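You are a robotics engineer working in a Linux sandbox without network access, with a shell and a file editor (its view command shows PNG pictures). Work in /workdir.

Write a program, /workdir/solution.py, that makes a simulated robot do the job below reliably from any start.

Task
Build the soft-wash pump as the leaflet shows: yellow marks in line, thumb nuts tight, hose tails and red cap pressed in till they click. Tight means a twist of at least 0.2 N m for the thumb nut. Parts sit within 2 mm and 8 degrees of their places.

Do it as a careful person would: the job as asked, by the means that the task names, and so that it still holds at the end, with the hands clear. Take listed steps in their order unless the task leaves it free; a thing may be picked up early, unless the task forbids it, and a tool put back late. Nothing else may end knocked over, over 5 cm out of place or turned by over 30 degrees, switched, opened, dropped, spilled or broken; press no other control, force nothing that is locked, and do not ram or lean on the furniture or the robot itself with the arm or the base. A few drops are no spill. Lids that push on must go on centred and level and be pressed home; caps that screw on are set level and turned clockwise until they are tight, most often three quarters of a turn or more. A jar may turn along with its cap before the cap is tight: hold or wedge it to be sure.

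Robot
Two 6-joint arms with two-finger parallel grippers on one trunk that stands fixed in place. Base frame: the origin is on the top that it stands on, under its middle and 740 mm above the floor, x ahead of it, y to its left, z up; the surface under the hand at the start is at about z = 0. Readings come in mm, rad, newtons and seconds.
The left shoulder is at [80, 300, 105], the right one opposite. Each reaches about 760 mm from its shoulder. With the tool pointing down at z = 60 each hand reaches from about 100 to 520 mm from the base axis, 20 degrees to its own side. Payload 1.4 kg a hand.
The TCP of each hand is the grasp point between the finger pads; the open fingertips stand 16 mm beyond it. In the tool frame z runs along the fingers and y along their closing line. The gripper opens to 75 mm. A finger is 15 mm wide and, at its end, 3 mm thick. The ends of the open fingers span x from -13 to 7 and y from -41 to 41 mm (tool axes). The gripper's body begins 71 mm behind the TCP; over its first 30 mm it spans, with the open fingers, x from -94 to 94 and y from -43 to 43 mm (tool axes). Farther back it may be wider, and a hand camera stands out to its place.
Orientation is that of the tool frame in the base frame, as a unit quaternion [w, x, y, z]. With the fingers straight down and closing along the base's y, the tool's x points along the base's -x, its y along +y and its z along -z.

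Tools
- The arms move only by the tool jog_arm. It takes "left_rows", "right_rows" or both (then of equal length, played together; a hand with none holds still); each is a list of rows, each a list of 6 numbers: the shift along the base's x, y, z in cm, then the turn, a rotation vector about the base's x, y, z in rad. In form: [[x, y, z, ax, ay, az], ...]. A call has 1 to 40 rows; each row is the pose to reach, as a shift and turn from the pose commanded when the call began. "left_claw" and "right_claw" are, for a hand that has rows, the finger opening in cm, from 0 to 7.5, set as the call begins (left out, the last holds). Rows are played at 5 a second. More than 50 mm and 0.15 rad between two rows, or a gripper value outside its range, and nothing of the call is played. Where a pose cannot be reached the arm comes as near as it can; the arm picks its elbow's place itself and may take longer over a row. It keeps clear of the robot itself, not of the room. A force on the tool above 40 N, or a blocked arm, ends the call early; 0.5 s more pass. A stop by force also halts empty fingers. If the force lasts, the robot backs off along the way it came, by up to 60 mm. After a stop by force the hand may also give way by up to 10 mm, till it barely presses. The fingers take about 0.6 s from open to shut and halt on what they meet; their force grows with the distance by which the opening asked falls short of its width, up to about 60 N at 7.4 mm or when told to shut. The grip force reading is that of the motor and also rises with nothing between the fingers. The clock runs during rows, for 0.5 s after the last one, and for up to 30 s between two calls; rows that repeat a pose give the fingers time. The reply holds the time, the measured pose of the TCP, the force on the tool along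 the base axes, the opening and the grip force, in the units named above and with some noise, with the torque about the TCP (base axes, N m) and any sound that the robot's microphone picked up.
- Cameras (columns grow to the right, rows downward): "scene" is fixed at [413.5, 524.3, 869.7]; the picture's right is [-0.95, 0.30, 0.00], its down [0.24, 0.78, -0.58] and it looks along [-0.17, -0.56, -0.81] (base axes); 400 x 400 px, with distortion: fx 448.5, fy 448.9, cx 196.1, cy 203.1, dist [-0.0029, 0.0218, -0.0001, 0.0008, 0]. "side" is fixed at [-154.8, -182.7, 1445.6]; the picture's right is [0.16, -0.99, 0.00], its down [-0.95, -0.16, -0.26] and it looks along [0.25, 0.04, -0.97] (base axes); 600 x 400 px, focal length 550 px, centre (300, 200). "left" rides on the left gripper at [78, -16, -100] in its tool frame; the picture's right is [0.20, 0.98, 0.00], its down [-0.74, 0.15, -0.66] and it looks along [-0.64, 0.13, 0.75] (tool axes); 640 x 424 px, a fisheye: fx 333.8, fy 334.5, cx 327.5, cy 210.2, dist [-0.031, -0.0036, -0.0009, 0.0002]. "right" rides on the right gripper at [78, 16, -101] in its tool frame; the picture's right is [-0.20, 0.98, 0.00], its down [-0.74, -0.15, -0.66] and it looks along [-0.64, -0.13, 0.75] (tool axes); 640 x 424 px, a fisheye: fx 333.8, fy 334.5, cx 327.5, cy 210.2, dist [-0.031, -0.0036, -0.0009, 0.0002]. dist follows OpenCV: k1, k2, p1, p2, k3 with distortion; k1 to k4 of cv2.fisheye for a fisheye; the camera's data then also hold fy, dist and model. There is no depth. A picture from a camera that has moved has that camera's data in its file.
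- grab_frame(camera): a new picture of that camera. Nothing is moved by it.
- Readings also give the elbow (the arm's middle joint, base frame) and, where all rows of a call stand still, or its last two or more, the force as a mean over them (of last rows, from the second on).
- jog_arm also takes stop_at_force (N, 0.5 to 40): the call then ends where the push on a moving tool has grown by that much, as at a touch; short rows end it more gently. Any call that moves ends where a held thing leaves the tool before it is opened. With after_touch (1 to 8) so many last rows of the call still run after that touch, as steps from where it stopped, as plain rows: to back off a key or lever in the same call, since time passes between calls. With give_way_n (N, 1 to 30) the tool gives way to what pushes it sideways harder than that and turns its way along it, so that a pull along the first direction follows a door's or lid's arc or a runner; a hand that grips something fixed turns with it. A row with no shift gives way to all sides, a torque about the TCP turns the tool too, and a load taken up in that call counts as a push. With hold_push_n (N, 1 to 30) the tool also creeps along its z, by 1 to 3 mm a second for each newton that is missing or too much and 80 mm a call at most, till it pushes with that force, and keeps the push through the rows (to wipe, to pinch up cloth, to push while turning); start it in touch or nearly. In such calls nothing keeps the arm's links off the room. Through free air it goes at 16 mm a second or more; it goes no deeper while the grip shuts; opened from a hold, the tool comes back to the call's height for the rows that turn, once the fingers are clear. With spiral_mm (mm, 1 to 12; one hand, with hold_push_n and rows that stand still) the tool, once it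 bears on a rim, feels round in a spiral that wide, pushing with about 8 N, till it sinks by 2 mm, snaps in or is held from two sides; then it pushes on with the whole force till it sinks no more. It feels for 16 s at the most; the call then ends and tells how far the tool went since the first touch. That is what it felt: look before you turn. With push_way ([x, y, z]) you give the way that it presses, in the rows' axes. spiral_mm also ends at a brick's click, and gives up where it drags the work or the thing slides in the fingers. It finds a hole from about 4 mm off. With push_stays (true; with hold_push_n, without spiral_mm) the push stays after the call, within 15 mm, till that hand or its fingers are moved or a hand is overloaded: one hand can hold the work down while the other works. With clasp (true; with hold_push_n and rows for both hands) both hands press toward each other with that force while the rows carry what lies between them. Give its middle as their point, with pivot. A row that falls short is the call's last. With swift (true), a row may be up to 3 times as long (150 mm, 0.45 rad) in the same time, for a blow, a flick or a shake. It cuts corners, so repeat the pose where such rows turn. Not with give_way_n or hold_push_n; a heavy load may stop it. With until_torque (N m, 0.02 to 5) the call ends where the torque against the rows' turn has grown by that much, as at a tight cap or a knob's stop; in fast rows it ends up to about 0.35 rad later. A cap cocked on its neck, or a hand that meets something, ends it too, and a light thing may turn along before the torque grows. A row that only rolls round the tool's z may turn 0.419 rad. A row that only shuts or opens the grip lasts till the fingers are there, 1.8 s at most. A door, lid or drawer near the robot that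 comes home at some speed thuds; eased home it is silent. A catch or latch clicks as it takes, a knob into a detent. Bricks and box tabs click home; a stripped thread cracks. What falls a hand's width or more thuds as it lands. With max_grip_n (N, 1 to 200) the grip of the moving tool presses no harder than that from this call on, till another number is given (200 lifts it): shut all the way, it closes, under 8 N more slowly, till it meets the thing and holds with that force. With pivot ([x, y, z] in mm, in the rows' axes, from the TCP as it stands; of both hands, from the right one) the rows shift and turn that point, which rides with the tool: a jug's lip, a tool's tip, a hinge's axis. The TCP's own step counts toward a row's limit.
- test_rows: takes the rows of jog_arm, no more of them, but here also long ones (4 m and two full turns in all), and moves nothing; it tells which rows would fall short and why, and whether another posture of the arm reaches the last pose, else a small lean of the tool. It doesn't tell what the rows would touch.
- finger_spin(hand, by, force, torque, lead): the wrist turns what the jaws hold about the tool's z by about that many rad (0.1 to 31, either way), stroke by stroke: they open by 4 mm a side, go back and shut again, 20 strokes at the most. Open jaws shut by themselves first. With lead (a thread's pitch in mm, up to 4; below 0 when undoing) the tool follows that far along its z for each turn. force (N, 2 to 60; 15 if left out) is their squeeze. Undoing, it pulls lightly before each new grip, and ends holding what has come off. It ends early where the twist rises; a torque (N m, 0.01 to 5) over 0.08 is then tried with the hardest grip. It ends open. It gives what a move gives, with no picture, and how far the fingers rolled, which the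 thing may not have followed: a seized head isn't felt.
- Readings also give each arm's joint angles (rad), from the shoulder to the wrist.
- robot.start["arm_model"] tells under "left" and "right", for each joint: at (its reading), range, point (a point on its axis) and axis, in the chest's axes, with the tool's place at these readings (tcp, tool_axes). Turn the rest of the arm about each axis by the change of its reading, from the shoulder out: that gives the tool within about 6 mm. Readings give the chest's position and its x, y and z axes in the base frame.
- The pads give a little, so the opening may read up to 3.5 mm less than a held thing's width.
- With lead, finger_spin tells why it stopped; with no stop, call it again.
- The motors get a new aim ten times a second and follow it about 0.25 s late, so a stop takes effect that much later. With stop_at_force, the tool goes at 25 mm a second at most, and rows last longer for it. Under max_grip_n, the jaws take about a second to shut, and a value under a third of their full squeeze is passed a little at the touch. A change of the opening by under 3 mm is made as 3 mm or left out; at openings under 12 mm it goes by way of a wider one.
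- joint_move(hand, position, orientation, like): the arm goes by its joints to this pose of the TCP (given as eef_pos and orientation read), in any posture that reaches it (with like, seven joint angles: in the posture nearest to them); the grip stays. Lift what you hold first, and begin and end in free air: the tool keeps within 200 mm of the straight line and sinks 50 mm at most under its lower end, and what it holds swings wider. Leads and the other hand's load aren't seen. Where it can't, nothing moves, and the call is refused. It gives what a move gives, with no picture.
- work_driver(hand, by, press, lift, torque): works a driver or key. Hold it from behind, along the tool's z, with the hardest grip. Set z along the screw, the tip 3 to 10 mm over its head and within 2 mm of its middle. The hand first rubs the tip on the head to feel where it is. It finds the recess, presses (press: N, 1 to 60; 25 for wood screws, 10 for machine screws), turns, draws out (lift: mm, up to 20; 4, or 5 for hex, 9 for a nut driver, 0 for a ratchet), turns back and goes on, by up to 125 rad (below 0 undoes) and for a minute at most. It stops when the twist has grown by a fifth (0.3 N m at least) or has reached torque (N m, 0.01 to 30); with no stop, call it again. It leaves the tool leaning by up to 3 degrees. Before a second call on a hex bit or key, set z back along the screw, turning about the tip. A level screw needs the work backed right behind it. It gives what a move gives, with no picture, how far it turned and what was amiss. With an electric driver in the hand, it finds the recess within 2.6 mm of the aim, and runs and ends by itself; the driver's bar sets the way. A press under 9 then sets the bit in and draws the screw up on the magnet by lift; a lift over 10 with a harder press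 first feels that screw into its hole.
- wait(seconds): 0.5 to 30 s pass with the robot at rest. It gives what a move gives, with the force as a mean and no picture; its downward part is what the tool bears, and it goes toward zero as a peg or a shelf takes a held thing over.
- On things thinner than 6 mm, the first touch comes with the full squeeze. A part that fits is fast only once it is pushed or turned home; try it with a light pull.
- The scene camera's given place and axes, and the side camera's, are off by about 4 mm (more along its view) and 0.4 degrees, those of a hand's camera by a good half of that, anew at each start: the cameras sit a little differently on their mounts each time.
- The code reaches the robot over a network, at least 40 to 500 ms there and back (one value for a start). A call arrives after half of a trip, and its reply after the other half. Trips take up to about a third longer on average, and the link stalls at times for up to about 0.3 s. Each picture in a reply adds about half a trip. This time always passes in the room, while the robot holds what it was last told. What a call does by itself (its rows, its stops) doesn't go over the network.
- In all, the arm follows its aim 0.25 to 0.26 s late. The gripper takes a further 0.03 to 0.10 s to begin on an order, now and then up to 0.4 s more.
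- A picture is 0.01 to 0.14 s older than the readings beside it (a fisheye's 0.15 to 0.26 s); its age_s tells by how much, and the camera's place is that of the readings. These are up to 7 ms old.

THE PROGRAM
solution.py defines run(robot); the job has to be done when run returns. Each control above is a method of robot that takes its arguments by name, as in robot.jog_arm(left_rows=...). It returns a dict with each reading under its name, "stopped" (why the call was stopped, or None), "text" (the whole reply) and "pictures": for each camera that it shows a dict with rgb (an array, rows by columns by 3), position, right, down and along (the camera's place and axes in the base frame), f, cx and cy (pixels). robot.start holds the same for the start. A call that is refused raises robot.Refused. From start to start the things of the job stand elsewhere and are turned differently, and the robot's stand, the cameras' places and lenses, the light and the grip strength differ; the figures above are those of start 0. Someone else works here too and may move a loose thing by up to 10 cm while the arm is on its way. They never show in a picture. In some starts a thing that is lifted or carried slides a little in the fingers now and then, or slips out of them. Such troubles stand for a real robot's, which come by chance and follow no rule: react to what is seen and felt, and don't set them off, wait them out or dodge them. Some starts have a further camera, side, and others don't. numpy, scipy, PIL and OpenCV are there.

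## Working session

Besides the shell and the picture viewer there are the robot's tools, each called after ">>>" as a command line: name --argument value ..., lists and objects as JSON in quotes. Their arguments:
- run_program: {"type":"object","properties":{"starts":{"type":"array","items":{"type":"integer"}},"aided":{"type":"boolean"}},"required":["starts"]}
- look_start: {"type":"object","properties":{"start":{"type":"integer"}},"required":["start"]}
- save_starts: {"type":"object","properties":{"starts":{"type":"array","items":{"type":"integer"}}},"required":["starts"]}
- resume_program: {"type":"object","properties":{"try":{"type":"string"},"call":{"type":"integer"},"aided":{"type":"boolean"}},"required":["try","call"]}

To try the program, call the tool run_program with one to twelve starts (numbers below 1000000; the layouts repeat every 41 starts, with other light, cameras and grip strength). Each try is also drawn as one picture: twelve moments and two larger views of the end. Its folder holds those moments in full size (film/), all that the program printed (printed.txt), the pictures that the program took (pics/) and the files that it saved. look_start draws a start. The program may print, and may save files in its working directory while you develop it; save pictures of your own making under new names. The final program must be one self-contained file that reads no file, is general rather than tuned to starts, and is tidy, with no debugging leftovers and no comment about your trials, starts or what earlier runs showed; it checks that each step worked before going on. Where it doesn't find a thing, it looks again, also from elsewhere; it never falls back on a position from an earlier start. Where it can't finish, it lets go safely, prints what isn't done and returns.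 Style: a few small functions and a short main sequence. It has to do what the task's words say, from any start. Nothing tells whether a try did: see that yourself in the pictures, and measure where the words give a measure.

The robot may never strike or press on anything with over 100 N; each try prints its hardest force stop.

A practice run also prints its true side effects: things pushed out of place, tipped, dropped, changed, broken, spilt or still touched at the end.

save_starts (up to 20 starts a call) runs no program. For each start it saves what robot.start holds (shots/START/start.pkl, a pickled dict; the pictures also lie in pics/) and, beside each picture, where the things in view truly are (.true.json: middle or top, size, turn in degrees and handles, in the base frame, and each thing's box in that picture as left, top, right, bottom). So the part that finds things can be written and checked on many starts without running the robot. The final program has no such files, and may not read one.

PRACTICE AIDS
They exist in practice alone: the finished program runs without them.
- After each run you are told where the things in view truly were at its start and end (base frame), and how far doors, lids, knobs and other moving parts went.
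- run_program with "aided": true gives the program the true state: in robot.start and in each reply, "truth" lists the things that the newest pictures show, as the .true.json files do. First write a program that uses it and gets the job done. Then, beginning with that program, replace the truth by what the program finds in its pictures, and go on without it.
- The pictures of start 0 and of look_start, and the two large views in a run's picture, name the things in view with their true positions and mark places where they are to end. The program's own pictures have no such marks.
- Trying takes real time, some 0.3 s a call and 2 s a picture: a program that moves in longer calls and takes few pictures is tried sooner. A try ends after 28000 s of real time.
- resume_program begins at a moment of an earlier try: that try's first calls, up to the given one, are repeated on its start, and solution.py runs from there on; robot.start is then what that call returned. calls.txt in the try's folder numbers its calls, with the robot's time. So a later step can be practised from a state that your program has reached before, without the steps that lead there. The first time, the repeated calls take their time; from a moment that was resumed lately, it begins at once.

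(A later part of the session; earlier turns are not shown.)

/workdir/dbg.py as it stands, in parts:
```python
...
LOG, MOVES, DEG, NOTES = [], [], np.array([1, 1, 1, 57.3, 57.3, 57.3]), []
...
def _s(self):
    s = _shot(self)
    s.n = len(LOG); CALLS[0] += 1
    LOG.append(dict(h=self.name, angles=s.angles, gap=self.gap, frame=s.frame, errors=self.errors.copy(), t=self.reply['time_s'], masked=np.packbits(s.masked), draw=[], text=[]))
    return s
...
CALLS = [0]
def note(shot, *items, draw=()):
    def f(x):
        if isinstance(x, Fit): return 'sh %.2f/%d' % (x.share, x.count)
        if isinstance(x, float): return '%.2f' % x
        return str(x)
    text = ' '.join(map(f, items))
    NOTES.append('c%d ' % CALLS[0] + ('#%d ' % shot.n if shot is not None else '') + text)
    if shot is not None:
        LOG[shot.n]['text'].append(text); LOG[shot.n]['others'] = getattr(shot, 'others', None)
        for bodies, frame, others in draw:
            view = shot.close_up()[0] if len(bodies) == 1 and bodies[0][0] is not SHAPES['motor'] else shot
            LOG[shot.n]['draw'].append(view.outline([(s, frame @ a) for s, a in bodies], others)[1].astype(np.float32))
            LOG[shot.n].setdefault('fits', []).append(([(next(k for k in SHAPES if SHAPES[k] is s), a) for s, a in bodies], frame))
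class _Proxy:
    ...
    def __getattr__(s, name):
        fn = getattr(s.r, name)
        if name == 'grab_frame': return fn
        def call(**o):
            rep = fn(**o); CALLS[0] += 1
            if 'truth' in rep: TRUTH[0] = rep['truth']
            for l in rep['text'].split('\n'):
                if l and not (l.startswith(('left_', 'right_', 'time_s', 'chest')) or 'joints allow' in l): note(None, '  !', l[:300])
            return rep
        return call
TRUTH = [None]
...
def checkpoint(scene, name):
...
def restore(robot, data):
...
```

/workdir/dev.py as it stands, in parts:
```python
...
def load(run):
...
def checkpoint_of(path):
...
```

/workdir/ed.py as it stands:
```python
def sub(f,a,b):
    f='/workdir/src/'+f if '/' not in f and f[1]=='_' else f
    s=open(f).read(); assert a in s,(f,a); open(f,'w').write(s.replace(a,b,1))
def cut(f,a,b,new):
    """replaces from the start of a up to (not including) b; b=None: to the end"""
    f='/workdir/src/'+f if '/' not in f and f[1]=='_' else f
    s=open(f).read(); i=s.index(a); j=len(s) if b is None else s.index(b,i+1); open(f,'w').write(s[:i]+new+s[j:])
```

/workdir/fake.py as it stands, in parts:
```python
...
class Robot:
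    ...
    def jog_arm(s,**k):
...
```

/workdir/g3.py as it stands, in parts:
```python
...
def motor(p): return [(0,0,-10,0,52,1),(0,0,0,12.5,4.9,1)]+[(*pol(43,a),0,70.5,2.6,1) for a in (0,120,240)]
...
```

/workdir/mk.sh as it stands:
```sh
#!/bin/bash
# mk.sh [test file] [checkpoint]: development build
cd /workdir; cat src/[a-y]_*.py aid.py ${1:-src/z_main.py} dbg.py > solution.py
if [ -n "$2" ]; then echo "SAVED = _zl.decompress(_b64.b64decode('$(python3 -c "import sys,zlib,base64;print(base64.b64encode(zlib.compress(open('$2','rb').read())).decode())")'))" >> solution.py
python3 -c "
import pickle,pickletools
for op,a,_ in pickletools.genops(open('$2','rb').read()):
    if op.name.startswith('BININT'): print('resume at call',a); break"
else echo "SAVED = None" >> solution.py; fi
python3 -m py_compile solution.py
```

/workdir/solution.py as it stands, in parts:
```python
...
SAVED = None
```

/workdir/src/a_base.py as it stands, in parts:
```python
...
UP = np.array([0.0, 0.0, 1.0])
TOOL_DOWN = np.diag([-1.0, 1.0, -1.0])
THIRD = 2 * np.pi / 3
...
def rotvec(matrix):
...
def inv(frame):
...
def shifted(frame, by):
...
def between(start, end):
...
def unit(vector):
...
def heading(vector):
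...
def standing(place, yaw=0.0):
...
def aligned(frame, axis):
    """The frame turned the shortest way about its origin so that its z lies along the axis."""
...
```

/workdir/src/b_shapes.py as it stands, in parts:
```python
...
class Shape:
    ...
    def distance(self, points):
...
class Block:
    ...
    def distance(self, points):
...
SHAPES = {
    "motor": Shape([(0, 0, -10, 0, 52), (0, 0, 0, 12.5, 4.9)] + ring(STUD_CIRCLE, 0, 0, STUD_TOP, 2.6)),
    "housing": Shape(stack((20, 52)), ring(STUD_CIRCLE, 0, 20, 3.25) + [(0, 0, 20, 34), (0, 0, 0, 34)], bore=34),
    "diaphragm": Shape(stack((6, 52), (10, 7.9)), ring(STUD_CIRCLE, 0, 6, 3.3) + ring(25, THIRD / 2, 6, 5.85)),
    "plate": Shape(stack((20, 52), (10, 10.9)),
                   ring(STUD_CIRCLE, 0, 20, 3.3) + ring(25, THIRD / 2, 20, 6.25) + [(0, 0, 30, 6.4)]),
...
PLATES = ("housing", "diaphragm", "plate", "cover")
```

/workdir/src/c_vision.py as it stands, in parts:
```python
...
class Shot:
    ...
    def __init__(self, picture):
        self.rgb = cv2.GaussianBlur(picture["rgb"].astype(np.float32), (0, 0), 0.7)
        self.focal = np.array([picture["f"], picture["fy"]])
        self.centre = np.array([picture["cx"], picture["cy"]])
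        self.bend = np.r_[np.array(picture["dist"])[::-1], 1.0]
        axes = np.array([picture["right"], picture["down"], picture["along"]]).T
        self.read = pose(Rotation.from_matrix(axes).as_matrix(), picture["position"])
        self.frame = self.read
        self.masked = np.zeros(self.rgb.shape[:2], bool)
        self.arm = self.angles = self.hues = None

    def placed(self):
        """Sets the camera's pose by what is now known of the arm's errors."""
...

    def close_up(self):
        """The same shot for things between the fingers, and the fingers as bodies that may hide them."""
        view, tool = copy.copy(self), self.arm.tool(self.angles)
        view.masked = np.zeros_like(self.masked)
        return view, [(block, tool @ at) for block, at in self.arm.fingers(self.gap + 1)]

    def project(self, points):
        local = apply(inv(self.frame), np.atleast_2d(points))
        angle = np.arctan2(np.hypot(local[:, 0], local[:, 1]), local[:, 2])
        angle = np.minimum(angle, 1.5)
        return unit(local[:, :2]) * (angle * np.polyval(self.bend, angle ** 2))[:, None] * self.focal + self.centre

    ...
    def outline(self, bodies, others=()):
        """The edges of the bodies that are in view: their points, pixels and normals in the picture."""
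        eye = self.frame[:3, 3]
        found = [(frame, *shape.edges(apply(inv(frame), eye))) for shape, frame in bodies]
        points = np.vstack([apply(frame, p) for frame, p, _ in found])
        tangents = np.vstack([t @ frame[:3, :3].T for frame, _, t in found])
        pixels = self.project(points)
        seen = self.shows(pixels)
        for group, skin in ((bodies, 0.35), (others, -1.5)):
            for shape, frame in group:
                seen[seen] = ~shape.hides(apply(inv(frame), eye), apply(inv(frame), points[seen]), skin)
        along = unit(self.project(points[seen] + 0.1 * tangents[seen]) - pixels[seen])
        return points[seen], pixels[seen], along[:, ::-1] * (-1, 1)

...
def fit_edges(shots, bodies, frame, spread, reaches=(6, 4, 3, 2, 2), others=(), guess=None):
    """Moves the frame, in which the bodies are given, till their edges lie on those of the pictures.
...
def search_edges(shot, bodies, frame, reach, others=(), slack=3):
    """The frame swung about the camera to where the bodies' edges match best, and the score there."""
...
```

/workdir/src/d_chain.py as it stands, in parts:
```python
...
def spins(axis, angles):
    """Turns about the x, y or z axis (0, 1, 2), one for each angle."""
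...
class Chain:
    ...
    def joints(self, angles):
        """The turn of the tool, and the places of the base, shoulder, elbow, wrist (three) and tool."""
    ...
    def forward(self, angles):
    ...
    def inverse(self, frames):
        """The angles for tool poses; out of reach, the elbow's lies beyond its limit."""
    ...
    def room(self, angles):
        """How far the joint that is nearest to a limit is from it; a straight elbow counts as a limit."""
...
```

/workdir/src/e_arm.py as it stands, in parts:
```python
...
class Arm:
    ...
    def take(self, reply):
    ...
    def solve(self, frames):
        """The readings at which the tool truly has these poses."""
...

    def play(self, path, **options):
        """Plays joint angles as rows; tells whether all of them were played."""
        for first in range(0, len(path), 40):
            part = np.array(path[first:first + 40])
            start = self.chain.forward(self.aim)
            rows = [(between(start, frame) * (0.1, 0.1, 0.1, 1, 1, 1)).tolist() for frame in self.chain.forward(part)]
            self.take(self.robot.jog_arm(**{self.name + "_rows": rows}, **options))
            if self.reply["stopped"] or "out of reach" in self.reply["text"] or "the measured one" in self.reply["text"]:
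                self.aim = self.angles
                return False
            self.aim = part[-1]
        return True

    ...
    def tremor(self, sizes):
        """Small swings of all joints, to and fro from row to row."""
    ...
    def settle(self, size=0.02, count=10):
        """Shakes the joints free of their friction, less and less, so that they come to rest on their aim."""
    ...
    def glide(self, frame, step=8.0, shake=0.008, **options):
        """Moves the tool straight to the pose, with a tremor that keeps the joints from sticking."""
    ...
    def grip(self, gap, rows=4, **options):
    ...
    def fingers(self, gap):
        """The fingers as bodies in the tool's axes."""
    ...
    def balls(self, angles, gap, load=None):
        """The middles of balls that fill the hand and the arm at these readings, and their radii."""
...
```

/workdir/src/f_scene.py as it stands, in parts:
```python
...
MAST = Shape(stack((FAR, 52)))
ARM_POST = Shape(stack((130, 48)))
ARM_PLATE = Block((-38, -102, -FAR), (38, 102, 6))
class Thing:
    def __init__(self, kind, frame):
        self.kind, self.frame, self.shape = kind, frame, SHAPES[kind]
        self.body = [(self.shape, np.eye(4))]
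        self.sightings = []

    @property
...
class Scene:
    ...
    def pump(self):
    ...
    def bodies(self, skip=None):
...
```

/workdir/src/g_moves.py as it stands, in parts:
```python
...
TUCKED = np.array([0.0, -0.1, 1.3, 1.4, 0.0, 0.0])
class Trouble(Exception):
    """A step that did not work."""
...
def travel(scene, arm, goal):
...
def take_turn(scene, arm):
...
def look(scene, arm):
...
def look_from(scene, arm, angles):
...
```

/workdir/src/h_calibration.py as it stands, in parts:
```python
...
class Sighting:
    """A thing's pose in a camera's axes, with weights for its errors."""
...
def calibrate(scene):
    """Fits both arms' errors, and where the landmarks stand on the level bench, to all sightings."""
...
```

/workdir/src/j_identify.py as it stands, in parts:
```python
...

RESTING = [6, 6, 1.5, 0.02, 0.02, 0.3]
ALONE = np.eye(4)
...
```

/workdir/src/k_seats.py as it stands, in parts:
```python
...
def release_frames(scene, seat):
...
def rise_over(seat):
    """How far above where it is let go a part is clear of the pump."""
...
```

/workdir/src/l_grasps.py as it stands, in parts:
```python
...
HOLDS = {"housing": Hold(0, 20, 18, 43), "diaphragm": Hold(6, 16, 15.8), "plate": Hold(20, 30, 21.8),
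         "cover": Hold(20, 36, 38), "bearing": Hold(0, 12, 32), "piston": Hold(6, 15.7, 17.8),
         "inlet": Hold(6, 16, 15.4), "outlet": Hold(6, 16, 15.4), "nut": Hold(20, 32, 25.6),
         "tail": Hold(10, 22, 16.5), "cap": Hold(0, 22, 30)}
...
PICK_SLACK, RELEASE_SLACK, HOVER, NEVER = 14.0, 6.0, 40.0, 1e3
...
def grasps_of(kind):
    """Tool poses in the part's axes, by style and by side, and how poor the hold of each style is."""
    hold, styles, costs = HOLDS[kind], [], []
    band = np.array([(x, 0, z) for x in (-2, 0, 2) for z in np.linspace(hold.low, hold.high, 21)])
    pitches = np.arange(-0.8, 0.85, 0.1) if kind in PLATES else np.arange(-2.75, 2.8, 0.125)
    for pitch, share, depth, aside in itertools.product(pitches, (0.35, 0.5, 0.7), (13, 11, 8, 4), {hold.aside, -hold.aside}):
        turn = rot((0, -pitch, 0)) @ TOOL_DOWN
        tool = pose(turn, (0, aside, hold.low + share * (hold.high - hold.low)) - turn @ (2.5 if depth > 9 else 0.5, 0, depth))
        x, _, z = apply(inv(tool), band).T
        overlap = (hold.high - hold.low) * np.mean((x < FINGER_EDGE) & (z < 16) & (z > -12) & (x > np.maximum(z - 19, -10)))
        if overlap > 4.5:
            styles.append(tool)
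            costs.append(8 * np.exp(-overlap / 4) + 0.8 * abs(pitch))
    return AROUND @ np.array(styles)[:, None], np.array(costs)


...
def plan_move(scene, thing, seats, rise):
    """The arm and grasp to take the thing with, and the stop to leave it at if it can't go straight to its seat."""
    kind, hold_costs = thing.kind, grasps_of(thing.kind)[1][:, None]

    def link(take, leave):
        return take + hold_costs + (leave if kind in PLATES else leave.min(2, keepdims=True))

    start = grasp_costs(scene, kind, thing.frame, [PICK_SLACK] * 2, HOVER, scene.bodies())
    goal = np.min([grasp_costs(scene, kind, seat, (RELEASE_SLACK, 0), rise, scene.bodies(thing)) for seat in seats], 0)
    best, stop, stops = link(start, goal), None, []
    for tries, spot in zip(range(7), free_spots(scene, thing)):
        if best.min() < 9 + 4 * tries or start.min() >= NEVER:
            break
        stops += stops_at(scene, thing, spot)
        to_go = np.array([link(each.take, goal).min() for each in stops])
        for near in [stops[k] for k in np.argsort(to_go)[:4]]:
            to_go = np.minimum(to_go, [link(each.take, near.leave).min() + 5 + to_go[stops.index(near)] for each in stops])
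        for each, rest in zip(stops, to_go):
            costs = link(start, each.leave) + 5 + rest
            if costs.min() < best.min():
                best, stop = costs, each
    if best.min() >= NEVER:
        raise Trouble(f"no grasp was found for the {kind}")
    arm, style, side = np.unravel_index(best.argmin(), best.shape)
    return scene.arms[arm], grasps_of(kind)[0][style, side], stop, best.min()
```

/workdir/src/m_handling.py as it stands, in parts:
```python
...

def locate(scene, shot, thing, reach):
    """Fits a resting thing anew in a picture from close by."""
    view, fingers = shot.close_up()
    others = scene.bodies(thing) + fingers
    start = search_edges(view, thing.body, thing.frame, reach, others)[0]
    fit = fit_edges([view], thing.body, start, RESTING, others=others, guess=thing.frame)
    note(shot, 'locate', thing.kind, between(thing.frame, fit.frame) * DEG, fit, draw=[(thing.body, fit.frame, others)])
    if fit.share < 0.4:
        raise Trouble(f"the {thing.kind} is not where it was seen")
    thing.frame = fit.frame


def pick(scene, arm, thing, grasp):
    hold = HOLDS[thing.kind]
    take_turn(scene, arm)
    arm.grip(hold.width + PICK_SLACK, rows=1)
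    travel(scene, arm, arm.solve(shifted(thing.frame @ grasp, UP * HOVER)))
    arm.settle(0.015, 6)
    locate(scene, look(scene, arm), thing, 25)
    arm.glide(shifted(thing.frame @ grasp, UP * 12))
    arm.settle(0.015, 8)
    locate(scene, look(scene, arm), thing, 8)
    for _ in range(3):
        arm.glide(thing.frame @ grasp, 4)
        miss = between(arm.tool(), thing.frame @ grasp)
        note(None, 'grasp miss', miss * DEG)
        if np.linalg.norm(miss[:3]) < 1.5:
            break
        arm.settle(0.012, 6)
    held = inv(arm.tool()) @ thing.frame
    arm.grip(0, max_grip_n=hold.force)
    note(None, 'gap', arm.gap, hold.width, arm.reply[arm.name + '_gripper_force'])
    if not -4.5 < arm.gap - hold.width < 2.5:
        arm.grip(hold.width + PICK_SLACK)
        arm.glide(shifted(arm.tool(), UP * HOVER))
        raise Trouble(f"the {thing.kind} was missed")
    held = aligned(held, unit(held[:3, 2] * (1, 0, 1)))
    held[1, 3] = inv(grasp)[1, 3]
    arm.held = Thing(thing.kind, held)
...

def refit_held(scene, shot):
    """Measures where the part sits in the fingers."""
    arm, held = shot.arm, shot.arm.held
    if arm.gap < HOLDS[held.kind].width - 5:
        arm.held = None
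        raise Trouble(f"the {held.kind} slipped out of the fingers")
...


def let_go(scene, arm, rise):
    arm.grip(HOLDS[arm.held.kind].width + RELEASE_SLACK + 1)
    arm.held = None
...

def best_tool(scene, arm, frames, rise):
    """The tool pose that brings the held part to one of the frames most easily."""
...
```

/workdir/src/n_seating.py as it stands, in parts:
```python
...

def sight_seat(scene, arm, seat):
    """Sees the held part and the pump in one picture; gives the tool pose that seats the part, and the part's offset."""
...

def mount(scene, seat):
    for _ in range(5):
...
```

```bash
cd /workdir && cat > t2.py <<'E'


def run(robot):
    scene = restore(robot, SAVED)
    out = []
    d = scene.dice
    for arm in scene.arms[1:]:
        take_turn(scene, arm)
        arm.grip(40)
        travel(scene, arm, TUCKED)
        n = 60000
        fr = np.tile(np.eye(4), (n, 1, 1))
        fr[:, :3, :3] = spins(2, d.uniform(-np.pi, np.pi, n)) @ spins(1, d.uniform(-1.2, 1.2, n)) @ TOOL_DOWN
        fr[:, :3, 3] = np.c_[d.uniform(20, 330, n), d.uniform(-600, 100, n), d.uniform(10, 60, n)]
        q = arm.chain.inverse(fr); q = q[arm.chain.room(q) > 0.05][:6000]
        pts, r = arm.balls(q, 40)
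        post = (ARM_POST.distance(pts - arm.chain.base) - r).min(1); mast = (MAST.distance(pts) - r).min(1)
        c = np.minimum(post, mast)
        q = q[(c > 0) & (c < 75)][:260]
        for each in q:
            rows = [(between(arm.chain.forward(arm.aim), f) * (0.1, 0.1, 0.1, 1, 1, 1)).tolist() for f in arm.chain.forward(np.linspace(arm.aim, each, 5)[1:])]
            try: t = robot.r.test_rows(**{arm.name + '_rows': rows})['text']
            except robot.Refused as e: t = 'REF ' + str(e)
            out.append((each, t))
    _pk.dump(out, open('probe.pkl', 'wb'))
E
./mk.sh t2.py runs/018_start1/cp_0.pkl
```

```text
resume at call 108
```

>>> resume_program --try "018_start1" --call 108

```text
start 1: the program ran to its end; ended at 322 s after 263 calls; force stops 0; side effects: none; picture: runs/019_start1/film.png
truly, at the start (base frame, mm): cam bearing middle [179.0, -392.0, 6.0], turned 105.0 degrees; drive housing middle [186.0, -170.0, 10.0], turned 59.0 degrees; diaphragm plate middle [162.0, 4.0, 8.0], turned 24.0 degrees; diaphragm piston middle [445.0, -261.0, 8.0], turned -123.0 degrees; inlet valve middle [247.0, -514.0, 8.0], turned 147.0 degrees; diaphragm piston middle [484.0, -247.0, 8.0], turned -161.0 degrees; inlet valve middle [348.0, -555.0, 8.0], turned 116.0 degrees; diaphragm piston middle [481.0, -471.0, 8.0], turned 136.0 degrees; inlet valve middle [483.0, -303.0, 8.0], turned -160.0 degrees; valve plate middle [378.0, -47.0, 15.0], turned -85.0 degrees; outlet valve middle [197.0, -301.0, 8.0], turned -145.0 degrees; pump cover middle [513.0, 192.0, 22.0], turned -58.0 degrees; thumb nut middle [541.0, -476.0, 13.0], turned -109.0 degrees; thumb nut middle [105.0, -449.0, 13.0], turned 34.0 degrees; thumb nut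 middle [491.0, -562.0, 13.0], turned -87.0 degrees; hose tail middle [549.0, -566.0, 8.0], turned 41.0 degrees
truly, at the end (base frame, mm): cam bearing middle [179.0, -392.0, 6.0], turned 105.0 degrees; drive housing middle [186.0, -170.0, 10.0], turned 59.0 degrees; diaphragm plate middle [162.0, 4.0, 8.0], turned 24.0 degrees; diaphragm piston middle [445.0, -261.0, 8.0], turned -123.0 degrees; inlet valve middle [247.0, -514.0, 8.0], turned 147.0 degrees; diaphragm piston middle [484.0, -247.0, 8.0], turned -161.0 degrees; inlet valve middle [348.0, -555.0, 8.0], turned 116.0 degrees; diaphragm piston middle [481.0, -471.0, 8.0], turned 136.0 degrees; inlet valve middle [483.0, -303.0, 8.0], turned -160.0 degrees; valve plate middle [378.0, -47.0, 15.0], turned -85.0 degrees; outlet valve middle [197.0, -301.0, 8.0], turned -145.0 degrees; pump cover middle [513.0, 192.0, 22.0], turned -58.0 degrees; thumb nut middle [541.0, -476.0, 13.0], turned -109.0 degrees; thumb nut middle [105.0, -449.0, 13.0], turned 34.0 degrees; thumb nut middle [491.0, -562.0, 13.0], turned -87.0 degrees; hose tail middle [549.0, -566.0, 8.0], turned 41.0 degrees
```

```bash
cd /workdir && cat > q10.py <<'E'
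from dev import *
import collections,re
sc=checkpoint_of('runs/018_start1/cp_0.pkl'); P=pickle.load(open('runs/019_start1/probe.pkl','rb'))
arm=sc.arms[1]
print(collections.Counter(re.sub(r'[\d.]+','N',t)[:200] for q,t in P).most_common(8))
rows=[]
for q,t in P:
    pts,r=arm.balls(q,40)
    d=ARM_POST.distance(pts-arm.chain.base)-r; m=MAST.distance(pts)-r
    bad='body' in t
    rows.append((bad,d[-7],d[:-7][r[:-7]>11.5].min(),d[:-7][r[:-7]<11.5].min(),d[-6:].min(),m[-7],m[:-7].min(),m[-6:].min(),*(pts[-7]-arm.chain.base)))
rows=np.array(rows); np.set_printoptions(precision=0)
print('bad cam body fingers links | mast cam hand links')
b=rows[rows[:,0]>0]; print(len(b)); print(b[np.argsort(-b[:,1:8].min(1))][:30]); g=rows[rows[:,0]==0]; print(np.sort(g[:,1:8],0)[:6])
E
python3 q10.py
```

```text
[('every row is in reach', 196), ("right hand would fall short: row N (row N: the arm would meet the robot's body; short by N mm and N rad; no clear posture reaches the last pose from here)", 30), ("right hand would fall short: row N (row N: the arm would meet the robot's body; short by N mm and N rad; no clear posture reaches the last pose from here; it does with the tool turned by [N, N, -N] ra", 7), ('right hand would fall short: row N (row N: joint N at its end (N is at the shoulder); short by N mm and N rad; another posture of the arm reaches the last pose)', 6), ("right hand would fall short: row N (row N: the arm would meet the robot's body; short by N mm and N rad; no clear posture reaches the last pose from here; it does with the tool turned by [N, N, N] rad", 4), ("right hand would fall short: row N (row N: the arm would meet the robot's body; short by N mm and N rad; no clear posture reaches the last pose from here; it does with the tool turned by [-N, N, N] ra", 4), ('right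 hand would fall short: row N (row N: joint N at its end (N is at the shoulder); short by N mm and N rad; no clear posture reaches the last pose from here; it does with the tool turned by [N, -N,', 3), ("right hand would fall short: row N, N (row N: the arm would meet the robot's body; short by N mm and N rad; no clear posture reaches the last pose from here; it does with the tool turned by [N, -N, N]", 2)]
bad cam body fingers links | mast cam hand links
53
[[   1.   96.   62.   56.  132.  394.  354.  334.    2. -163.  153.]
 [   1.  102.   59.   56.  123.   73.   72.  112.  -13.  162.  175.]
 [   1.   95.  105.   54.  179.  391.  354.  374.   30. -155.  167.]
 [   1.  104.   53.   51.  112.  392.  346.  320.  -29. -164.  170.]
 [   1.   45.   73.   98.   54.  346.  374.   82.   20. -112.   18.]
 [   1.   47.   76.   45.  148.  125.   44.   43.  -43.  103.  155.]
 [   1.   62.   65.   39.  130.  344.  335.  247.   10. -111.  184.]
 [   1.   69.   60.   39.  140.  363.  335.  372.   43. -124.  164.]
 [   1.  140.   39.   42.   85.   98.   71.   54. -144.  151.  111.]
 [   1.   48.   65.   37.  142.  328.  338.  302.   68.  -80.  168.]
 [   1.  105.   36.   38.   63.  385.  338.  102.  129. -118.   91.]
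 [   1.   68.   34.   46.   45.  110.   71.   97.   18.  134.  145.]
 [   1.   92.   33.   34.   61.   74.  106.  149.  -33.  156.  149.]
 [   1.   58.   33.   35.   41.  328.  326.   73.  110.  -63.   73.]
 [   1.   33.   33.   52.   89.  306.  325.  167.   90.  -48.  134.]
 [   1.  123.   31.   35.   54.   55.   83.  114.  -74.  172.  165.]
 [   1.   63.   50.   29.  128.  127.   50.   33.  -31.  102.  190.]
 [   1.   28.   37.   36.  104.  233.  182.  183.   36.    9.  179.]
 [   1.   95.   27.   47.   31.  381.  326.  275.   92. -128.  169.]
 [   1.   27.   45.   33.  102.  305.  334.  217.   -6.  -75.  170.]
 [   1.   28.   50.   49.   75.  185.   27.   49.   64.   73.  110.]
 [   1.   27.   52.   46.  105.  293.  335.  192.  -46.  -66.  165.]
 [   1.   47.   28.   26.   77.  145.   83.   73.   22.   98.  173.]
 [   1.   26.   36.   30.  111.  285.  324.  230.   32.  -46.  176.]
 [   1.   53.   26.   24.   94.  329.  323.  306.   41.  -89.  184.]
 [   1.   49.   61.   22.  135.  148.  134.  145.   32.   99.  172.]
 [   1.   62.   64.   22.  148.  357.  320.  373.   23. -122.  164.]
 [   1.   86.   21.   22.   69.  335.  319.  100.  139.  -57.  162.]
 [   1.   77.   20.   25.   60.  351.  321.   97.  -75. -124.  142.]
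 [   1.   83.   65.   20.  150.   99.   89.   97.   18.  146.  163.]]
[[ 1.  5. 14. 13.  1.  3.  2.]
 [ 7.  5. 17. 20.  6.  3.  4.]
 [ 8.  8. 19. 22.  8.  4. 10.]
 [ 9.  8. 20. 25. 10.  5. 10.]
 [12. 15. 21. 25. 10.  5. 11.]
 [14. 16. 23. 25. 11.  6. 14.]]
```

```bash
cd /workdir && cat > q10.py <<'E'
from dev import *
import collections,re
sc=checkpoint_of('runs/018_start1/cp_0.pkl'); P=pickle.load(open('runs/019_start1/probe.pkl','rb'))
arm=sc.arms[1]
rows=[]; ims=[np.full((700,700,3),255,np.uint8) for _ in range(2)]
for q,t in P:
    if 'at its end' in t: continue
    pts,r=arm.balls(q,40); bad='body' in t
    pl=arm.chain.joints(q)[1]
    d=ARM_POST.distance(pts-arm.chain.base)-r; m=MAST.distance(pts)-r; p=ARM_PLATE.distance(pts-arm.chain.base)-r
    up=np.min([np.linalg.norm(pts-(pl[1]+s*(pl[2]-pl[1])),axis=1)-r for s in np.linspace(0,1,11)],0)
    short=re.search(r'short by ([\d.]+)',t); row=re.search(r'short: row ([\d, ]+)',t)
    rows.append((bad,float(short.group(1)) if short else 0,int(row.group(1)[0]) if row else 0,d[-7],d[:-7].min(),d[-6:].min(),m.min(),p.min(),up[-7],up[:-7].min(),up[-6:-4].min(),*(pl[6]-arm.chain.base),*(q*57.3)))
rows=np.array(rows); np.set_printoptions(precision=0)
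print('bad short row| post: cam hand links | mast plate | upper: cam hand wrist | tcp | q')
b=rows[rows[:,0]>0]; b=b[np.argsort(b[:,1])]; print(b[:40].astype(int)); g=rows[rows[:,0]==0]; print(np.sort(g[:,3:11],0)[:6])
E
python3 q10.py
```

```text
bad short row| post: cam hand links | mast plate | upper: cam hand wrist | tcp | q
[[   1    3    3   46   26   77   72   12   72   60  106   12  122   34  132   -4  145   63   23  -40]
 [   1    4    4   63   10   60  199   35   89   45   93   62  -92   57   -7  -22  145   71   17  -50]
 [   1    4    4   76   14   45  154   32  118   44   82  109  -14   17  -32  -29  151   59   -2   59]
 [   1    6    4  139   38   84   54   28  169   69  114  -16  137   53  108  -25  139   73   23  109]
 [   1    6    4   94   27   31  275   -8  115   77   64  151  -89   40  -96    8  160   42  -59   53]
 [   1    6    4   44   72   53   81   -8  106  109   84  150 -167   44  -78  -35  161   16  -52  -46]
 [   1    6    4  110    5   66   90   34  142   37   93   87   59   57   45  -35  143   79   21  109]
 [   1    7    4   85   21   69  100   25  129   51  103   64  -95   46  -77  -30  145   66   -1   60]
 [   1    7    4   27   48   75   26    9   65   79  110  -10  146   12  101  -21  147   50   -5  -49]
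 [   1    9    4   32   32   89  167   -2   73   68  122   48 -118   16  -79  -15  144   54   -1   27]
 [   1    9    4   48   37  141  302    7   49   75  155   52  -91   26  -69   14  129   70   -4    5]
 [   1   10    4    9   41  117  181   28   31   72  144   66 -126   42  -55  -12  135   60    1  -16]
 [   1   11    4   94   53  179  353   10   68   97  177   15 -120   29  -90   31  118   80   -4    3]
 [   1   12    4   96   56  132  334    1   98  100  151   30 -122   18 -120   27  133   68  -26   21]
 [   1   12    4  103   51  111  319   -1   96   88  133   32 -130   44 -131   27  137   72  -36   21]
 [   1   12    4   44    2   49  110   17   89   32   83   81   64   38   69  -32  148   66    5  -60]
 [   1   12    4   17    3   30   91   22   67   36   64  126  -25   54  -64  -34  152   76  -51 -107]
 [   1   13    4  106    6   64  131   31  140   36   92   75  -70   54  -37  -37  144   77   17  103]
 [   1   13    4   28   35  103  182   33   14   54  129   98   46   53   36  -13  136   68    3  -14]
 [   1   14    4   17   52   81   99   32   59   83  112   47 -221   27  -83  -31  154   21  -11  -15]
 [   1   15    4   48   22  135  134   12   45   67  147   47   81   31   49   16  130   73   -4    5]
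 [   1   16    4   53    9   47   55   21   77   42   80  108   46   44   81  -14  150   66   25  -46]
 [   1   16    4  105   36   62  102    9  137   64   97    2 -137   33  -73  -30  147   62   27   89]
 [   1   17    4  100    7   51  133   29  137   37   84   96  -44   40  -35  -38  148   70    8   87]
 [   1   18    4   27   32  102  216   14   44   70  128   25 -108   35  -49   -4  138   66   10  -26]
 [   1   21    4   80    5   18  245  -25  107   60   49  117  -99   35 -115    3  162   48  -50   47]
 [   1   21    4  122   31   53   55   16  164   59   88  -21  140   39   62  -27  148   61  -14   76]
 [   1   22    4   51   12   44   68   14   88   41   81  -12  127   41  114  -45  151   59   27   61]
 [   1   22    3   67   34   45   71  -18  102   90   76   37  170   11  136    5  158   37   48  -60]
 [   1   26    4   76   20   60   96   18  120   50   94   23 -116   42  -61  -34  146   67   -2  -79]
 [   1   26    4   57   32   41   73    9   96   65   78    7 -141   13  -74  -38  155   48   23   57]
 [   1   28    4   26   46  105  192   15   52   78  133  -18 -122   38  -77   -9  138   64    7  -30]
 [   1   28    3   47   45  148   43   -4   51   93  161  -28  124   16  128   19  129   68   14  -18]
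 [   1   28    4   35   15   85  260    8   36   56  108   39  -97   37   -4   20  142   68   29  -20]
 [   1   29    4   25   29  111  229   17   18   52  135   31  -86   38  -66   -1  135   69    1   -2]
 [   1   29    4   25    1   14   49  -35   64   66   55  128   73   17  109   17  162   42   50  -40]
 [   1   31    4   71    9   58   99   18  116   40   92   29  100   41   45  -29  146   66   -4   52]
 [   1   31    4  101   55  123   72   11  104   89  138  -29  130   39   58   19  133   71  -27   25]
 [   1   32    4   91   33   60   73    0  131   65   93    8  129   15   46  -13  149   56  -17   53]
 [   1   32    4   24   15   80  154   31   31   37  113  -34  -72   55 -123  -26  142   70   -1   10]]
[[ 1.  5. 22.  1.  1. 37. 38. 55.]
 [ 7.  5. 25.  2.  4. 37. 42. 55.]
 [ 8.  8. 25.  3.  4. 41. 44. 59.]
 [ 9.  8. 25.  3.  9. 43. 46. 62.]
 [12. 14. 32.  4.  9. 45. 47. 64.]
 [14. 15. 39.  4.  9. 48. 49. 69.]]
```

```bash
cd /workdir && cat > e1.py <<'E'
from ed import *
sub('c_vision.py','''        self.arm = self.angles = self.hues = None
''','''        self.arm = self.angles = self.hues = None
        self.fingers = []
''')
cut('c_vision.py','    def close_up','    def project','''    def close_up(self):
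        """The same shot for things between the fingers, which hide only what lies behind them."""
        view, tool = copy.copy(self), self.arm.tool(self.angles)
        view.masked = np.zeros_like(self.masked)
        view.fingers = [(block, tool @ at) for block, at in self.arm.fingers(self.gap + 1)]
        return view

''')
sub('c_vision.py','((bodies, 0.35), (others, -1.5))','((bodies, 0.35), ([*others, *self.fingers], -1.5))')
sub('e_arm.py','''    def play(self, path, **options):''','''    def rows(self, path):
        start = self.chain.forward(self.aim)
        rows = [between(start, frame) * (0.1, 0.1, 0.1, 1, 1, 1) for frame in self.chain.forward(np.array(path))]
        return {self.name + "_rows": np.array(rows).tolist()}

    def may_reach(self, frame):
        """Whether the robot lets the tool come to this pose, which it does not close to its own body."""
        inward = 6 * unit(self.chain.base - frame[:3, 3])
        text = self.robot.test_rows(**self.rows(np.linspace(self.aim, self.solve(shifted(frame, inward)), 5)[1:]))["text"]
        return "body" not in text or "no clear posture" not in text

    def play(self, path, **options):''')
cut('e_arm.py','            part = np.array(path[first','            if self.reply["stopped"]','''            part = path[first:first + 40]
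            self.take(self.robot.jog_arm(**self.rows(part), **options))
''')
sub('f_scene.py','''        self.sightings = []
''','''        self.sightings, self.failed_grasps = [], []
''')
cut('l_grasps.py','    if best.min() >= NEVER:\n        raise',None,'''    for _ in range(60):
        shunned = sum(8 * np.exp(((grasps[..., :3, :3] * grasp[:3, :3]).sum((2, 3)) - 3) / 0.15) for grasp in thing.failed_grasps)
        arm, style, side = np.unravel_index((best + shunned).argmin(), best.shape)
        if best[arm, style, side] >= NEVER:
            break
        if scene.arms[arm].may_reach(thing.frame @ grasps[style, side]):
            return scene.arms[arm], grasps[style, side], stop, best[arm, style, side]
        thing.failed_grasps.append(grasps[style, side])
        best[arm, style, side] = NEVER
    raise Trouble(f"no grasp was found for the {kind}")
''')
sub('l_grasps.py','kind, hold_costs = thing.kind, grasps_of(thing.kind)[1][:, None]','kind, grasps, hold_costs = thing.kind, grasps_of(thing.kind)[0], grasps_of(thing.kind)[1][:, None]')
sub('l_grasps.py','0.8 * abs(pitch))','1.5 * abs(pitch))')
cut('m_handling.py','def locate','    for _ in range(3):','''def locate(scene, shots, thing, reach):
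    """Fits a resting thing anew in pictures from close by, the last of which is new."""
    views, others = [shot.close_up() for shot in shots], scene.bodies(thing)
    start = search_edges(views[-1], thing.body, thing.frame, reach, others)[0]
    fit = fit_edges(views, thing.body, start, RESTING, others=others, guess=thing.frame)
    note(shots[-1], 'locate', thing.kind, between(thing.frame, fit.frame) * DEG, fit, draw=[(thing.body, fit.frame, others)])
    if fit.share < 0.4:
        raise Trouble(f"the {thing.kind} is not where it was seen")
    thing.frame = fit.frame


def pick(scene, arm, thing, grasp):
    hold, shots = HOLDS[thing.kind], []
    take_turn(scene, arm)
    arm.grip(hold.width + PICK_SLACK, rows=1)
    shots.append(look_from(scene, arm, arm.solve(shifted(thing.frame @ grasp, UP * HOVER))))
    locate(scene, shots, thing, 25)
    arm.glide(shifted(thing.frame @ grasp, UP * 12))
    arm.settle(0.015, 8)
    shots.append(look(scene, arm))
    locate(scene, shots, thing, 8)
''')
sub('j_identify.py','RESTING = [6, 6, 1.5,','RESTING = [6, 6, 2.5,')
sub('m_handling.py','''    held = inv(arm.tool()) @ thing.frame
''','''    shots.append(look(scene, arm))
    locate(scene, shots, thing, 4)
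    held = inv(arm.tool()) @ thing.frame
''')
sub('m_handling.py','''    arm.settle(0.015, 6)
    refit_held(scene, look(scene, arm))''','''    refit_held(scene, look(scene, arm), 1.0)''')
cut('m_handling.py','def refit_held','def let_go','''def refit_held(scene, shot, sideways=0.2):
    """Measures where the part sits in the fingers, between which it can slide and tilt."""
    arm, held = shot.arm, shot.arm.held
    if arm.gap < HOLDS[held.kind].width - 5:
        arm.held = None
        raise Trouble(f"the {held.kind} slipped out of the fingers")
    view, tool = shot.close_up(), arm.tool(shot.angles)
    others, guess = scene.pump() if held.kind not in PLATES else [], tool @ held.frame
    axes, turn = np.kron(np.eye(2), tool[:3, :3]), 0.04 if held.kind in PLATES else 0.015
    prior = axes @ np.diag(np.array([0.5, sideways, 0.5, turn, turn, turn]) ** -2) @ axes.T
    stayed, slid = (fit_edges([view], held.body, start, prior, (4, 3, 2, 2), others, guess)
                    for start in (guess, search_edges(view, held.body, guess, 16, others)[0]))
    fit = slid if slid.share > stayed.share + 0.1 else stayed
    note(shot, 'held', between(held.frame, inv(tool) @ fit.frame) * DEG, stayed, slid, draw=[(held.body, fit.frame, others)])
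    held.frame = inv(tool) @ fit.frame


''')
cut('n_seating.py','def sight_seat','def mount','''def sight_seat(scene, shot, seat, touching=False):
    """The tool pose that seats the held part, by a picture of the pump, and how high the part is over its seat.

    The part's distance from the camera is known least, and a touch on the rim of its guide corrects that.
    """
    arm = shot.arm
    part = arm.tool() @ arm.held.frame
    others = [(arm.held.shape, part)]
    start = search_edges(shot, scene.built, scene.motor.frame, 12, others)[0]
    fit = fit_edges([shot], scene.built, start, [3, 3, 3, 0.012, 0.012, 0.012], (5, 4, 3, 2, 2), others, scene.motor.frame)
    note(shot, 'pump', between(scene.motor.frame, fit.frame) * DEG, fit, draw=[(scene.built, fit.frame, others)])
    if fit.share > 0.55 and not touching:
        scene.motor.sightings.append(Sighting(shot, fit))
    target = fit.frame @ seat.frame
    offset = inv(target) @ part
    note(shot, 'OFFSET', seat.kind, offset[:3, 3] - UP * seat.lead, rotvec(offset[:3, :3]) * 57.3, arm.force)
    if touching and abs(offset[2, 3] - seat.lead) < 8:
        ray = unit(part[:3, 3] - shot.frame[:3, 3])
        doubt = (40 / HOLDS[seat.kind].width) ** 2 * ray * ray[2] + 0.1 * UP
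        slide = doubt * (seat.lead - offset[2, 3]) / (doubt[2] + 0.1)
        note(None, 'touch', slide)
        arm.held.frame = inv(arm.tool()) @ shifted(part, slide)
    yaw = heading(aligned(offset, UP)[:3, 0])
    yaw = np.round(yaw / THIRD) * THIRD if seat.kind in PLATES else yaw
    return target @ standing((0, 0, 0), yaw) @ inv(arm.held.frame), offset[2, 3]


def peck(arm, rim, spots):
    """Dabs the part onto the rim of its guide, each time a little elsewhere; tells whether it sank in."""
    for aside in spots:
        heights = (2, 3, 3, 3, 2.5, 2, 1, 0, -1.5, -3, -4.5, -6, -6, -6)
        path = arm.solve(np.array([shifted(rim, aside + UP * height) for height in heights]))
        arm.play([*(path + arm.tremor(np.r_[0, 0.018, 0.015, 0.012, [0.009] * 10])), path[-1]])
        miss = arm.tool()[:3, 3] - rim[:3, 3]
        note(None, 'peck', miss, aside, arm.force)
        if miss[2] < -2.5:
            return True
    return False


def sink(arm, tool, beyond=5.0):
    """Lowers the tool by short steps to beyond the pose, for as long as it follows."""
    for _ in range(12):
        height = arm.tool()[2, 3] - tool[2, 3]
        arm.glide(shifted(tool, UP * max(height - 12, -beyond)), 3)
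        if height - 12 < -beyond or arm.tool()[2, 3] - tool[2, 3] > height - 2:
            return


def seat_part(scene, arm, seat):
    rise = rise_over(seat)
    tool = best_tool(scene, arm, release_frames(scene, seat), rise)
    shot = look_from(scene, arm, arm.solve(shifted(tool, UP * rise)))
    refit_held(scene, shot)
    tool = sight_seat(scene, shot, seat)[0]
    arm.glide(shifted(tool, UP * (seat.lead + 5)))
    arm.settle()
    shot = look(scene, arm)
    tool = sight_seat(scene, shot, seat)[0]
    checkpoint(scene, 'hover%d' % len(scene.built))
    back = unit((shot.frame[:3, 3] - tool[:3, 3]) * (1, 1, 0))
    spots = iter([(1 + 0.6 * np.sqrt(k) * np.cos(2.4 * k)) * back + 0.35 * np.sqrt(k) * np.sin(2.4 * k) * np.cross(UP, back)
                  for k in range(40)])
    for tries in (1, 3, 5, 7, 9):
        if peck(arm, shifted(tool, UP * seat.lead), itertools.islice(spots, tries)):
            sink(arm, tool)
            if sight_seat(scene, look(scene, arm), seat)[1] < max(2.0, min(seat.slide + 4, seat.lead - 4)):
                break
        tool = sight_seat(scene, look(scene, arm), seat, touching=True)[0]
    else:
        raise Trouble(f"the {seat.kind} did not go in")
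    if seat.kind == "nut":
        return
    let_go(scene, arm, rise + 5)
    scene.built.append((SHAPES[seat.kind], seat.frame))
    note(look(scene, arm), 'done', seat.kind, draw=[(scene.built, scene.motor.frame, [])])
    calibrate(scene)


''')
sub('dbg.py','shot.close_up()[0]','shot.close_up()')
sub('dbg.py',"        if name == 'grab_frame': return fn\n        def call(**o):\n            rep = fn(**o); CALLS[0] += 1\n            if 'truth' in rep: TRUTH[0] = rep['truth']\n","        def call(**o):\n            rep = fn(**o); CALLS[0] += 1\n            if 'truth' in rep: TRUTH[0] = rep['truth']\n            if name in ('grab_frame', 'test_rows'): return rep\n")
sub('dbg.py',"s.n = len(LOG); CALLS[0] += 1","s.n = len(LOG)")
sub('dbg.py',"draw=[], text=[]))","draw=[], text=[], truth=TRUTH[0]))")
E
python3 e1.py && head -5 runs/019_start1/calls.txt && tail -3 runs/019_start1/calls.txt && ./mk.sh t.py
```

```text
1 1.3 s jog_arm
2 3.6 s jog_arm
3 5.1 s jog_arm
4 8.7 s jog_arm
5 13.2 s jog_arm
369 321.4 s test_rows
370 321.6 s test_rows
371 322.0 s test_rows
```

>>> run_program --starts '[1,4,13]' --aided true

```text
start 1: the program ran to its end; ended at 1192 s after 552 calls; force stops 0; side effects: sw nut is still touched; picture: runs/020_start1/film.png
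truly, at the start (base frame, mm): cam bearing middle [179.0, -392.0, 6.0], turned 105.0 degrees; drive housing middle [186.0, -170.0, 10.0], turned 59.0 degrees; diaphragm plate middle [162.0, 4.0, 8.0], turned 24.0 degrees; diaphragm piston middle [445.0, -261.0, 8.0], turned -123.0 degrees; inlet valve middle [247.0, -514.0, 8.0], turned 147.0 degrees; diaphragm piston middle [484.0, -247.0, 8.0], turned -161.0 degrees; inlet valve middle [348.0, -555.0, 8.0], turned 116.0 degrees; diaphragm piston middle [481.0, -471.0, 8.0], turned 136.0 degrees; inlet valve middle [483.0, -303.0, 8.0], turned -160.0 degrees; valve plate middle [378.0, -47.0, 15.0], turned -85.0 degrees; outlet valve middle [197.0, -301.0, 8.0], turned -145.0 degrees; pump cover middle [513.0, 192.0, 22.0], turned -58.0 degrees; thumb nut middle [541.0, -476.0, 13.0], turned -109.0 degrees; thumb nut middle [105.0, -449.0, 13.0], turned 34.0 degrees; thumb nut middle [491.0, -562.0, 13.0], turned -87.0 degrees; hose tail middle [549.0, -566.0, 8.0], turned 41.0 degrees
truly, at the end (base frame, mm): cam bearing middle [355.0, -215.0, 108.0], turned -128.0 degrees; drive housing middle [354.0, -215.0, 112.0], turned 30.0 degrees; diaphragm plate middle [355.0, -214.0, 130.0], turned -90.0 degrees; diaphragm piston middle [367.0, -192.0, 127.0], turned -178.0 degrees; inlet valve middle [367.0, -192.0, 148.0], turned -129.0 degrees; diaphragm piston middle [367.0, -236.0, 127.0], turned -171.0 degrees; inlet valve middle [368.0, -236.0, 148.0], turned 141.0 degrees; diaphragm piston middle [330.0, -215.0, 127.0], turned -179.0 degrees; valve plate middle [355.0, -215.0, 141.0], turned -89.0 degrees; outlet valve middle [355.0, -215.0, 158.0], turned -82.0 degrees; pump cover middle [355.0, -215.0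, 168.0], turned -89.0 degrees; thumb nut middle [234.0, 0.0, 13.0], turned 75.0 degrees; thumb nut middle [396.0, -215.0, 189.0], turned -162.0 degrees; thumb nut middle [491.0, -562.0, 13.0], turned -87.0 degrees; hose tail middle [549.0, -566.0, 8.0], turned 41.0 degrees; hose tail middle [451.0, -397.0, 8.0], turned 75.0 degrees
Traceback (most recent call last):
  File "solution.py", line 1602, in run
    _run(_Proxy(robot))
    ~~~~^^^^^^^^^^^^^^^
  File "solution.py", line 1535, in run
    mount(scene, seat)
    ~~~~~^^^^^^^^^^^^^
  File "solution.py", line 1507, in mount
    return seat_part(scene, arm, seat)
  File "solution.py", line 1490, in seat_part
    raise Trouble(f"the {seat.kind} did not go in")
<run_path>.Trouble: the nut did not go in

start 4: the program ran to its end; ended at 1029 s after 521 calls; force stops 0; side effects: sw nut is still touched; picture: runs/020_start4/film.png
truly, at the start (base frame, mm): cam bearing middle [243.0, 98.0, 6.0], turned -16.0 degrees; drive housing middle [197.0, 423.0, 10.0], turned 74.0 degrees; diaphragm plate middle [375.0, 534.0, 8.0], turned 111.0 degrees; diaphragm piston middle [472.0, 50.0, 8.0], turned -144.0 degrees; inlet valve middle [306.0, 92.0, 8.0], turned 155.0 degrees; diaphragm piston middle [143.0, 223.0, 8.0], turned 22.0 degrees; inlet valve middle [228.0, -142.0, 8.0], turned 132.0 degrees; diaphragm piston middle [252.0, 272.0, 8.0], turned 180.0 degrees; inlet valve middle [183.0, 83.0, 8.0], turned 35.0 degrees; valve plate middle [360.0, 381.0, 15.0], turned -103.0 degrees; outlet valve middle [343.0, -183.0, 8.0], turned -44.0 degrees; pump cover middle [601.0, 462.0, 22.0], turned 92.0 degrees; thumb nut middle [497.0, -125.0, 13.0], turned -162.0 degrees; thumb nut middle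 [166.0, 173.0, 13.0], turned 41.0 degrees; thumb nut middle [102.0, 115.0, 13.0], turned -70.0 degrees; hose tail middle [465.0, 116.0, 8.0], turned -128.0 degrees
truly, at the end (base frame, mm): cam bearing middle [355.0, 185.0, 108.0], turned -24.0 degrees; drive housing middle [356.0, 185.0, 112.0], turned -90.0 degrees; diaphragm plate middle [356.0, 185.0, 130.0], turned 30.0 degrees; diaphragm piston middle [369.0, 206.0, 127.0], turned -111.0 degrees; inlet valve middle [369.0, 205.0, 148.0], turned -141.0 degrees; diaphragm piston middle [369.0, 163.0, 127.0], turned -53.0 degrees; inlet valve middle [369.0, 162.0, 148.0], turned 179.0 degrees; diaphragm piston middle [332.0, 184.0, 127.0], turned 151.0 degrees; inlet valve middle [332.0, 184.0, 148.0], turned 79.0 degrees; valve plate middle [356.0, 184.0, 141.0], turned -90.0 degrees; pump cover middle [356.0, 185.0, 168.0], turned -91.0 degrees; thumb nut middle [399.0, 185.0, 186.0], turned -100.0 degrees; thumb nut middle [166.0, 173.0, 13.0], turned 41.0 degrees; thumb nut middle [102.0, 115.0, 13.0], turned -70.0 degrees; hose tail middle [465.0, 116.0, 8.0], turned -128.0 degrees; hose tail middle [102.0, -15.0, 8.0], turned -141.0 degrees
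Traceback (most recent call last):
  File "solution.py", line 1602, in run
    _run(_Proxy(robot))
    ~~~~^^^^^^^^^^^^^^^
  File "solution.py", line 1535, in run
    mount(scene, seat)
    ~~~~~^^^^^^^^^^^^^
  File "solution.py", line 1507, in mount
    return seat_part(scene, arm, seat)
  File "solution.py", line 1490, in seat_part
    raise Trouble(f"the {seat.kind} did not go in")
<run_path>.Trouble: the nut did not go in

start 13: the program ran to its end; ended at 1136 s after 465 calls; force stops 0; side effects: none; picture: runs/020_start13/film.png
truly, at the start (base frame, mm): cam bearing middle [243.0, -21.0, 6.0], turned -88.0 degrees; drive housing middle [129.0, 80.0, 10.0], turned 82.0 degrees; diaphragm plate middle [288.0, 305.0, 8.0], turned 83.0 degrees; diaphragm piston middle [132.0, -147.0, 8.0], turned -6.0 degrees; inlet valve middle [232.0, -68.0, 8.0], turned -40.0 degrees; diaphragm piston middle [126.0, -28.0, 8.0], turned 46.0 degrees; inlet valve middle [182.0, -104.0, 8.0], turned -100.0 degrees; diaphragm piston middle [488.0, -348.0, 8.0], turned 75.0 degrees; inlet valve middle [468.0, -24.0, 8.0], turned 143.0 degrees; valve plate middle [448.0, 200.0, 15.0], turned 100.0 degrees; outlet valve middle [515.0, -256.0, 8.0], turned -49.0 degrees; pump cover middle [453.0, 345.0, 22.0], turned -6.0 degrees; thumb nut middle [447.0, -427.0, 13.0], turned 50.0 degrees; thumb nut middle [492.0, -144.0, 13.0], turned 156.0 degrees; thumb nut middle [287.0, 66.0, 13.0], turned -21.0 degrees; hose tail middle [241.0, -256.0, 8.0], turned -144.0 degrees
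truly, at the end (base frame, mm): cam bearing middle [355.0, -15.0, 108.0], turned -73.0 degrees; drive housing middle [355.0, -15.0, 112.0], turned 30.0 degrees; diaphragm plate middle [355.0, -16.0, 130.0], turned 30.0 degrees; diaphragm piston middle [368.0, 6.0, 127.0], turned 2.0 degrees; inlet valve middle [368.0, 7.0, 148.0], turned -49.0 degrees; diaphragm piston middle [368.0, -37.0, 127.0], turned 82.0 degrees; inlet valve middle [368.0, -37.0, 148.0], turned -79.0 degrees; diaphragm piston middle [330.0, -16.0, 127.0], turned 110.0 degrees; inlet valve middle [331.0, -15.0, 148.0], turned 111.0 degrees; valve plate middle [355.0, -15.0, 141.0], turned 30.0 degrees; outlet valve middle [356.0, -15.0, 158.0], turned -18.0 degrees; pump cover middle [453.0, 345.0, 22.0], turned -6.0 degrees; thumb nut middle [447.0, -427.0, 13.0], turned 50.0 degrees; thumb nut middle [492.0, -144.0, 13.0], turned 156.0 degrees; thumb nut middle [287.0, 66.0, 13.0], turned -21.0 degrees; hose tail middle [241.0, -256.0, 8.0], turned -144.0 degrees
Traceback (most recent call last):
  File "solution.py", line 1602, in run
    _run(_Proxy(robot))
    ~~~~^^^^^^^^^^^^^^^
  File "solution.py", line 1535, in run
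    mount(scene, seat)
    ~~~~~^^^^^^^^^^^^^
  File "solution.py", line 1505, in mount
    pick(scene, arm, thing, grasp)
    ~~~~^^^^^^^^^^^^^^^^^^^^^^^^^^
  File "solution.py", line 1345, in pick
    locate(scene, shots, thing, 25)
    ~~~~~~^^^^^^^^^^^^^^^^^^^^^^^^^
  File "solution.py", line 1336, in locate
    raise Trouble(f"the {thing.kind} is not where it was seen")
<run_path>.Trouble: the cover is not where it was seen
```

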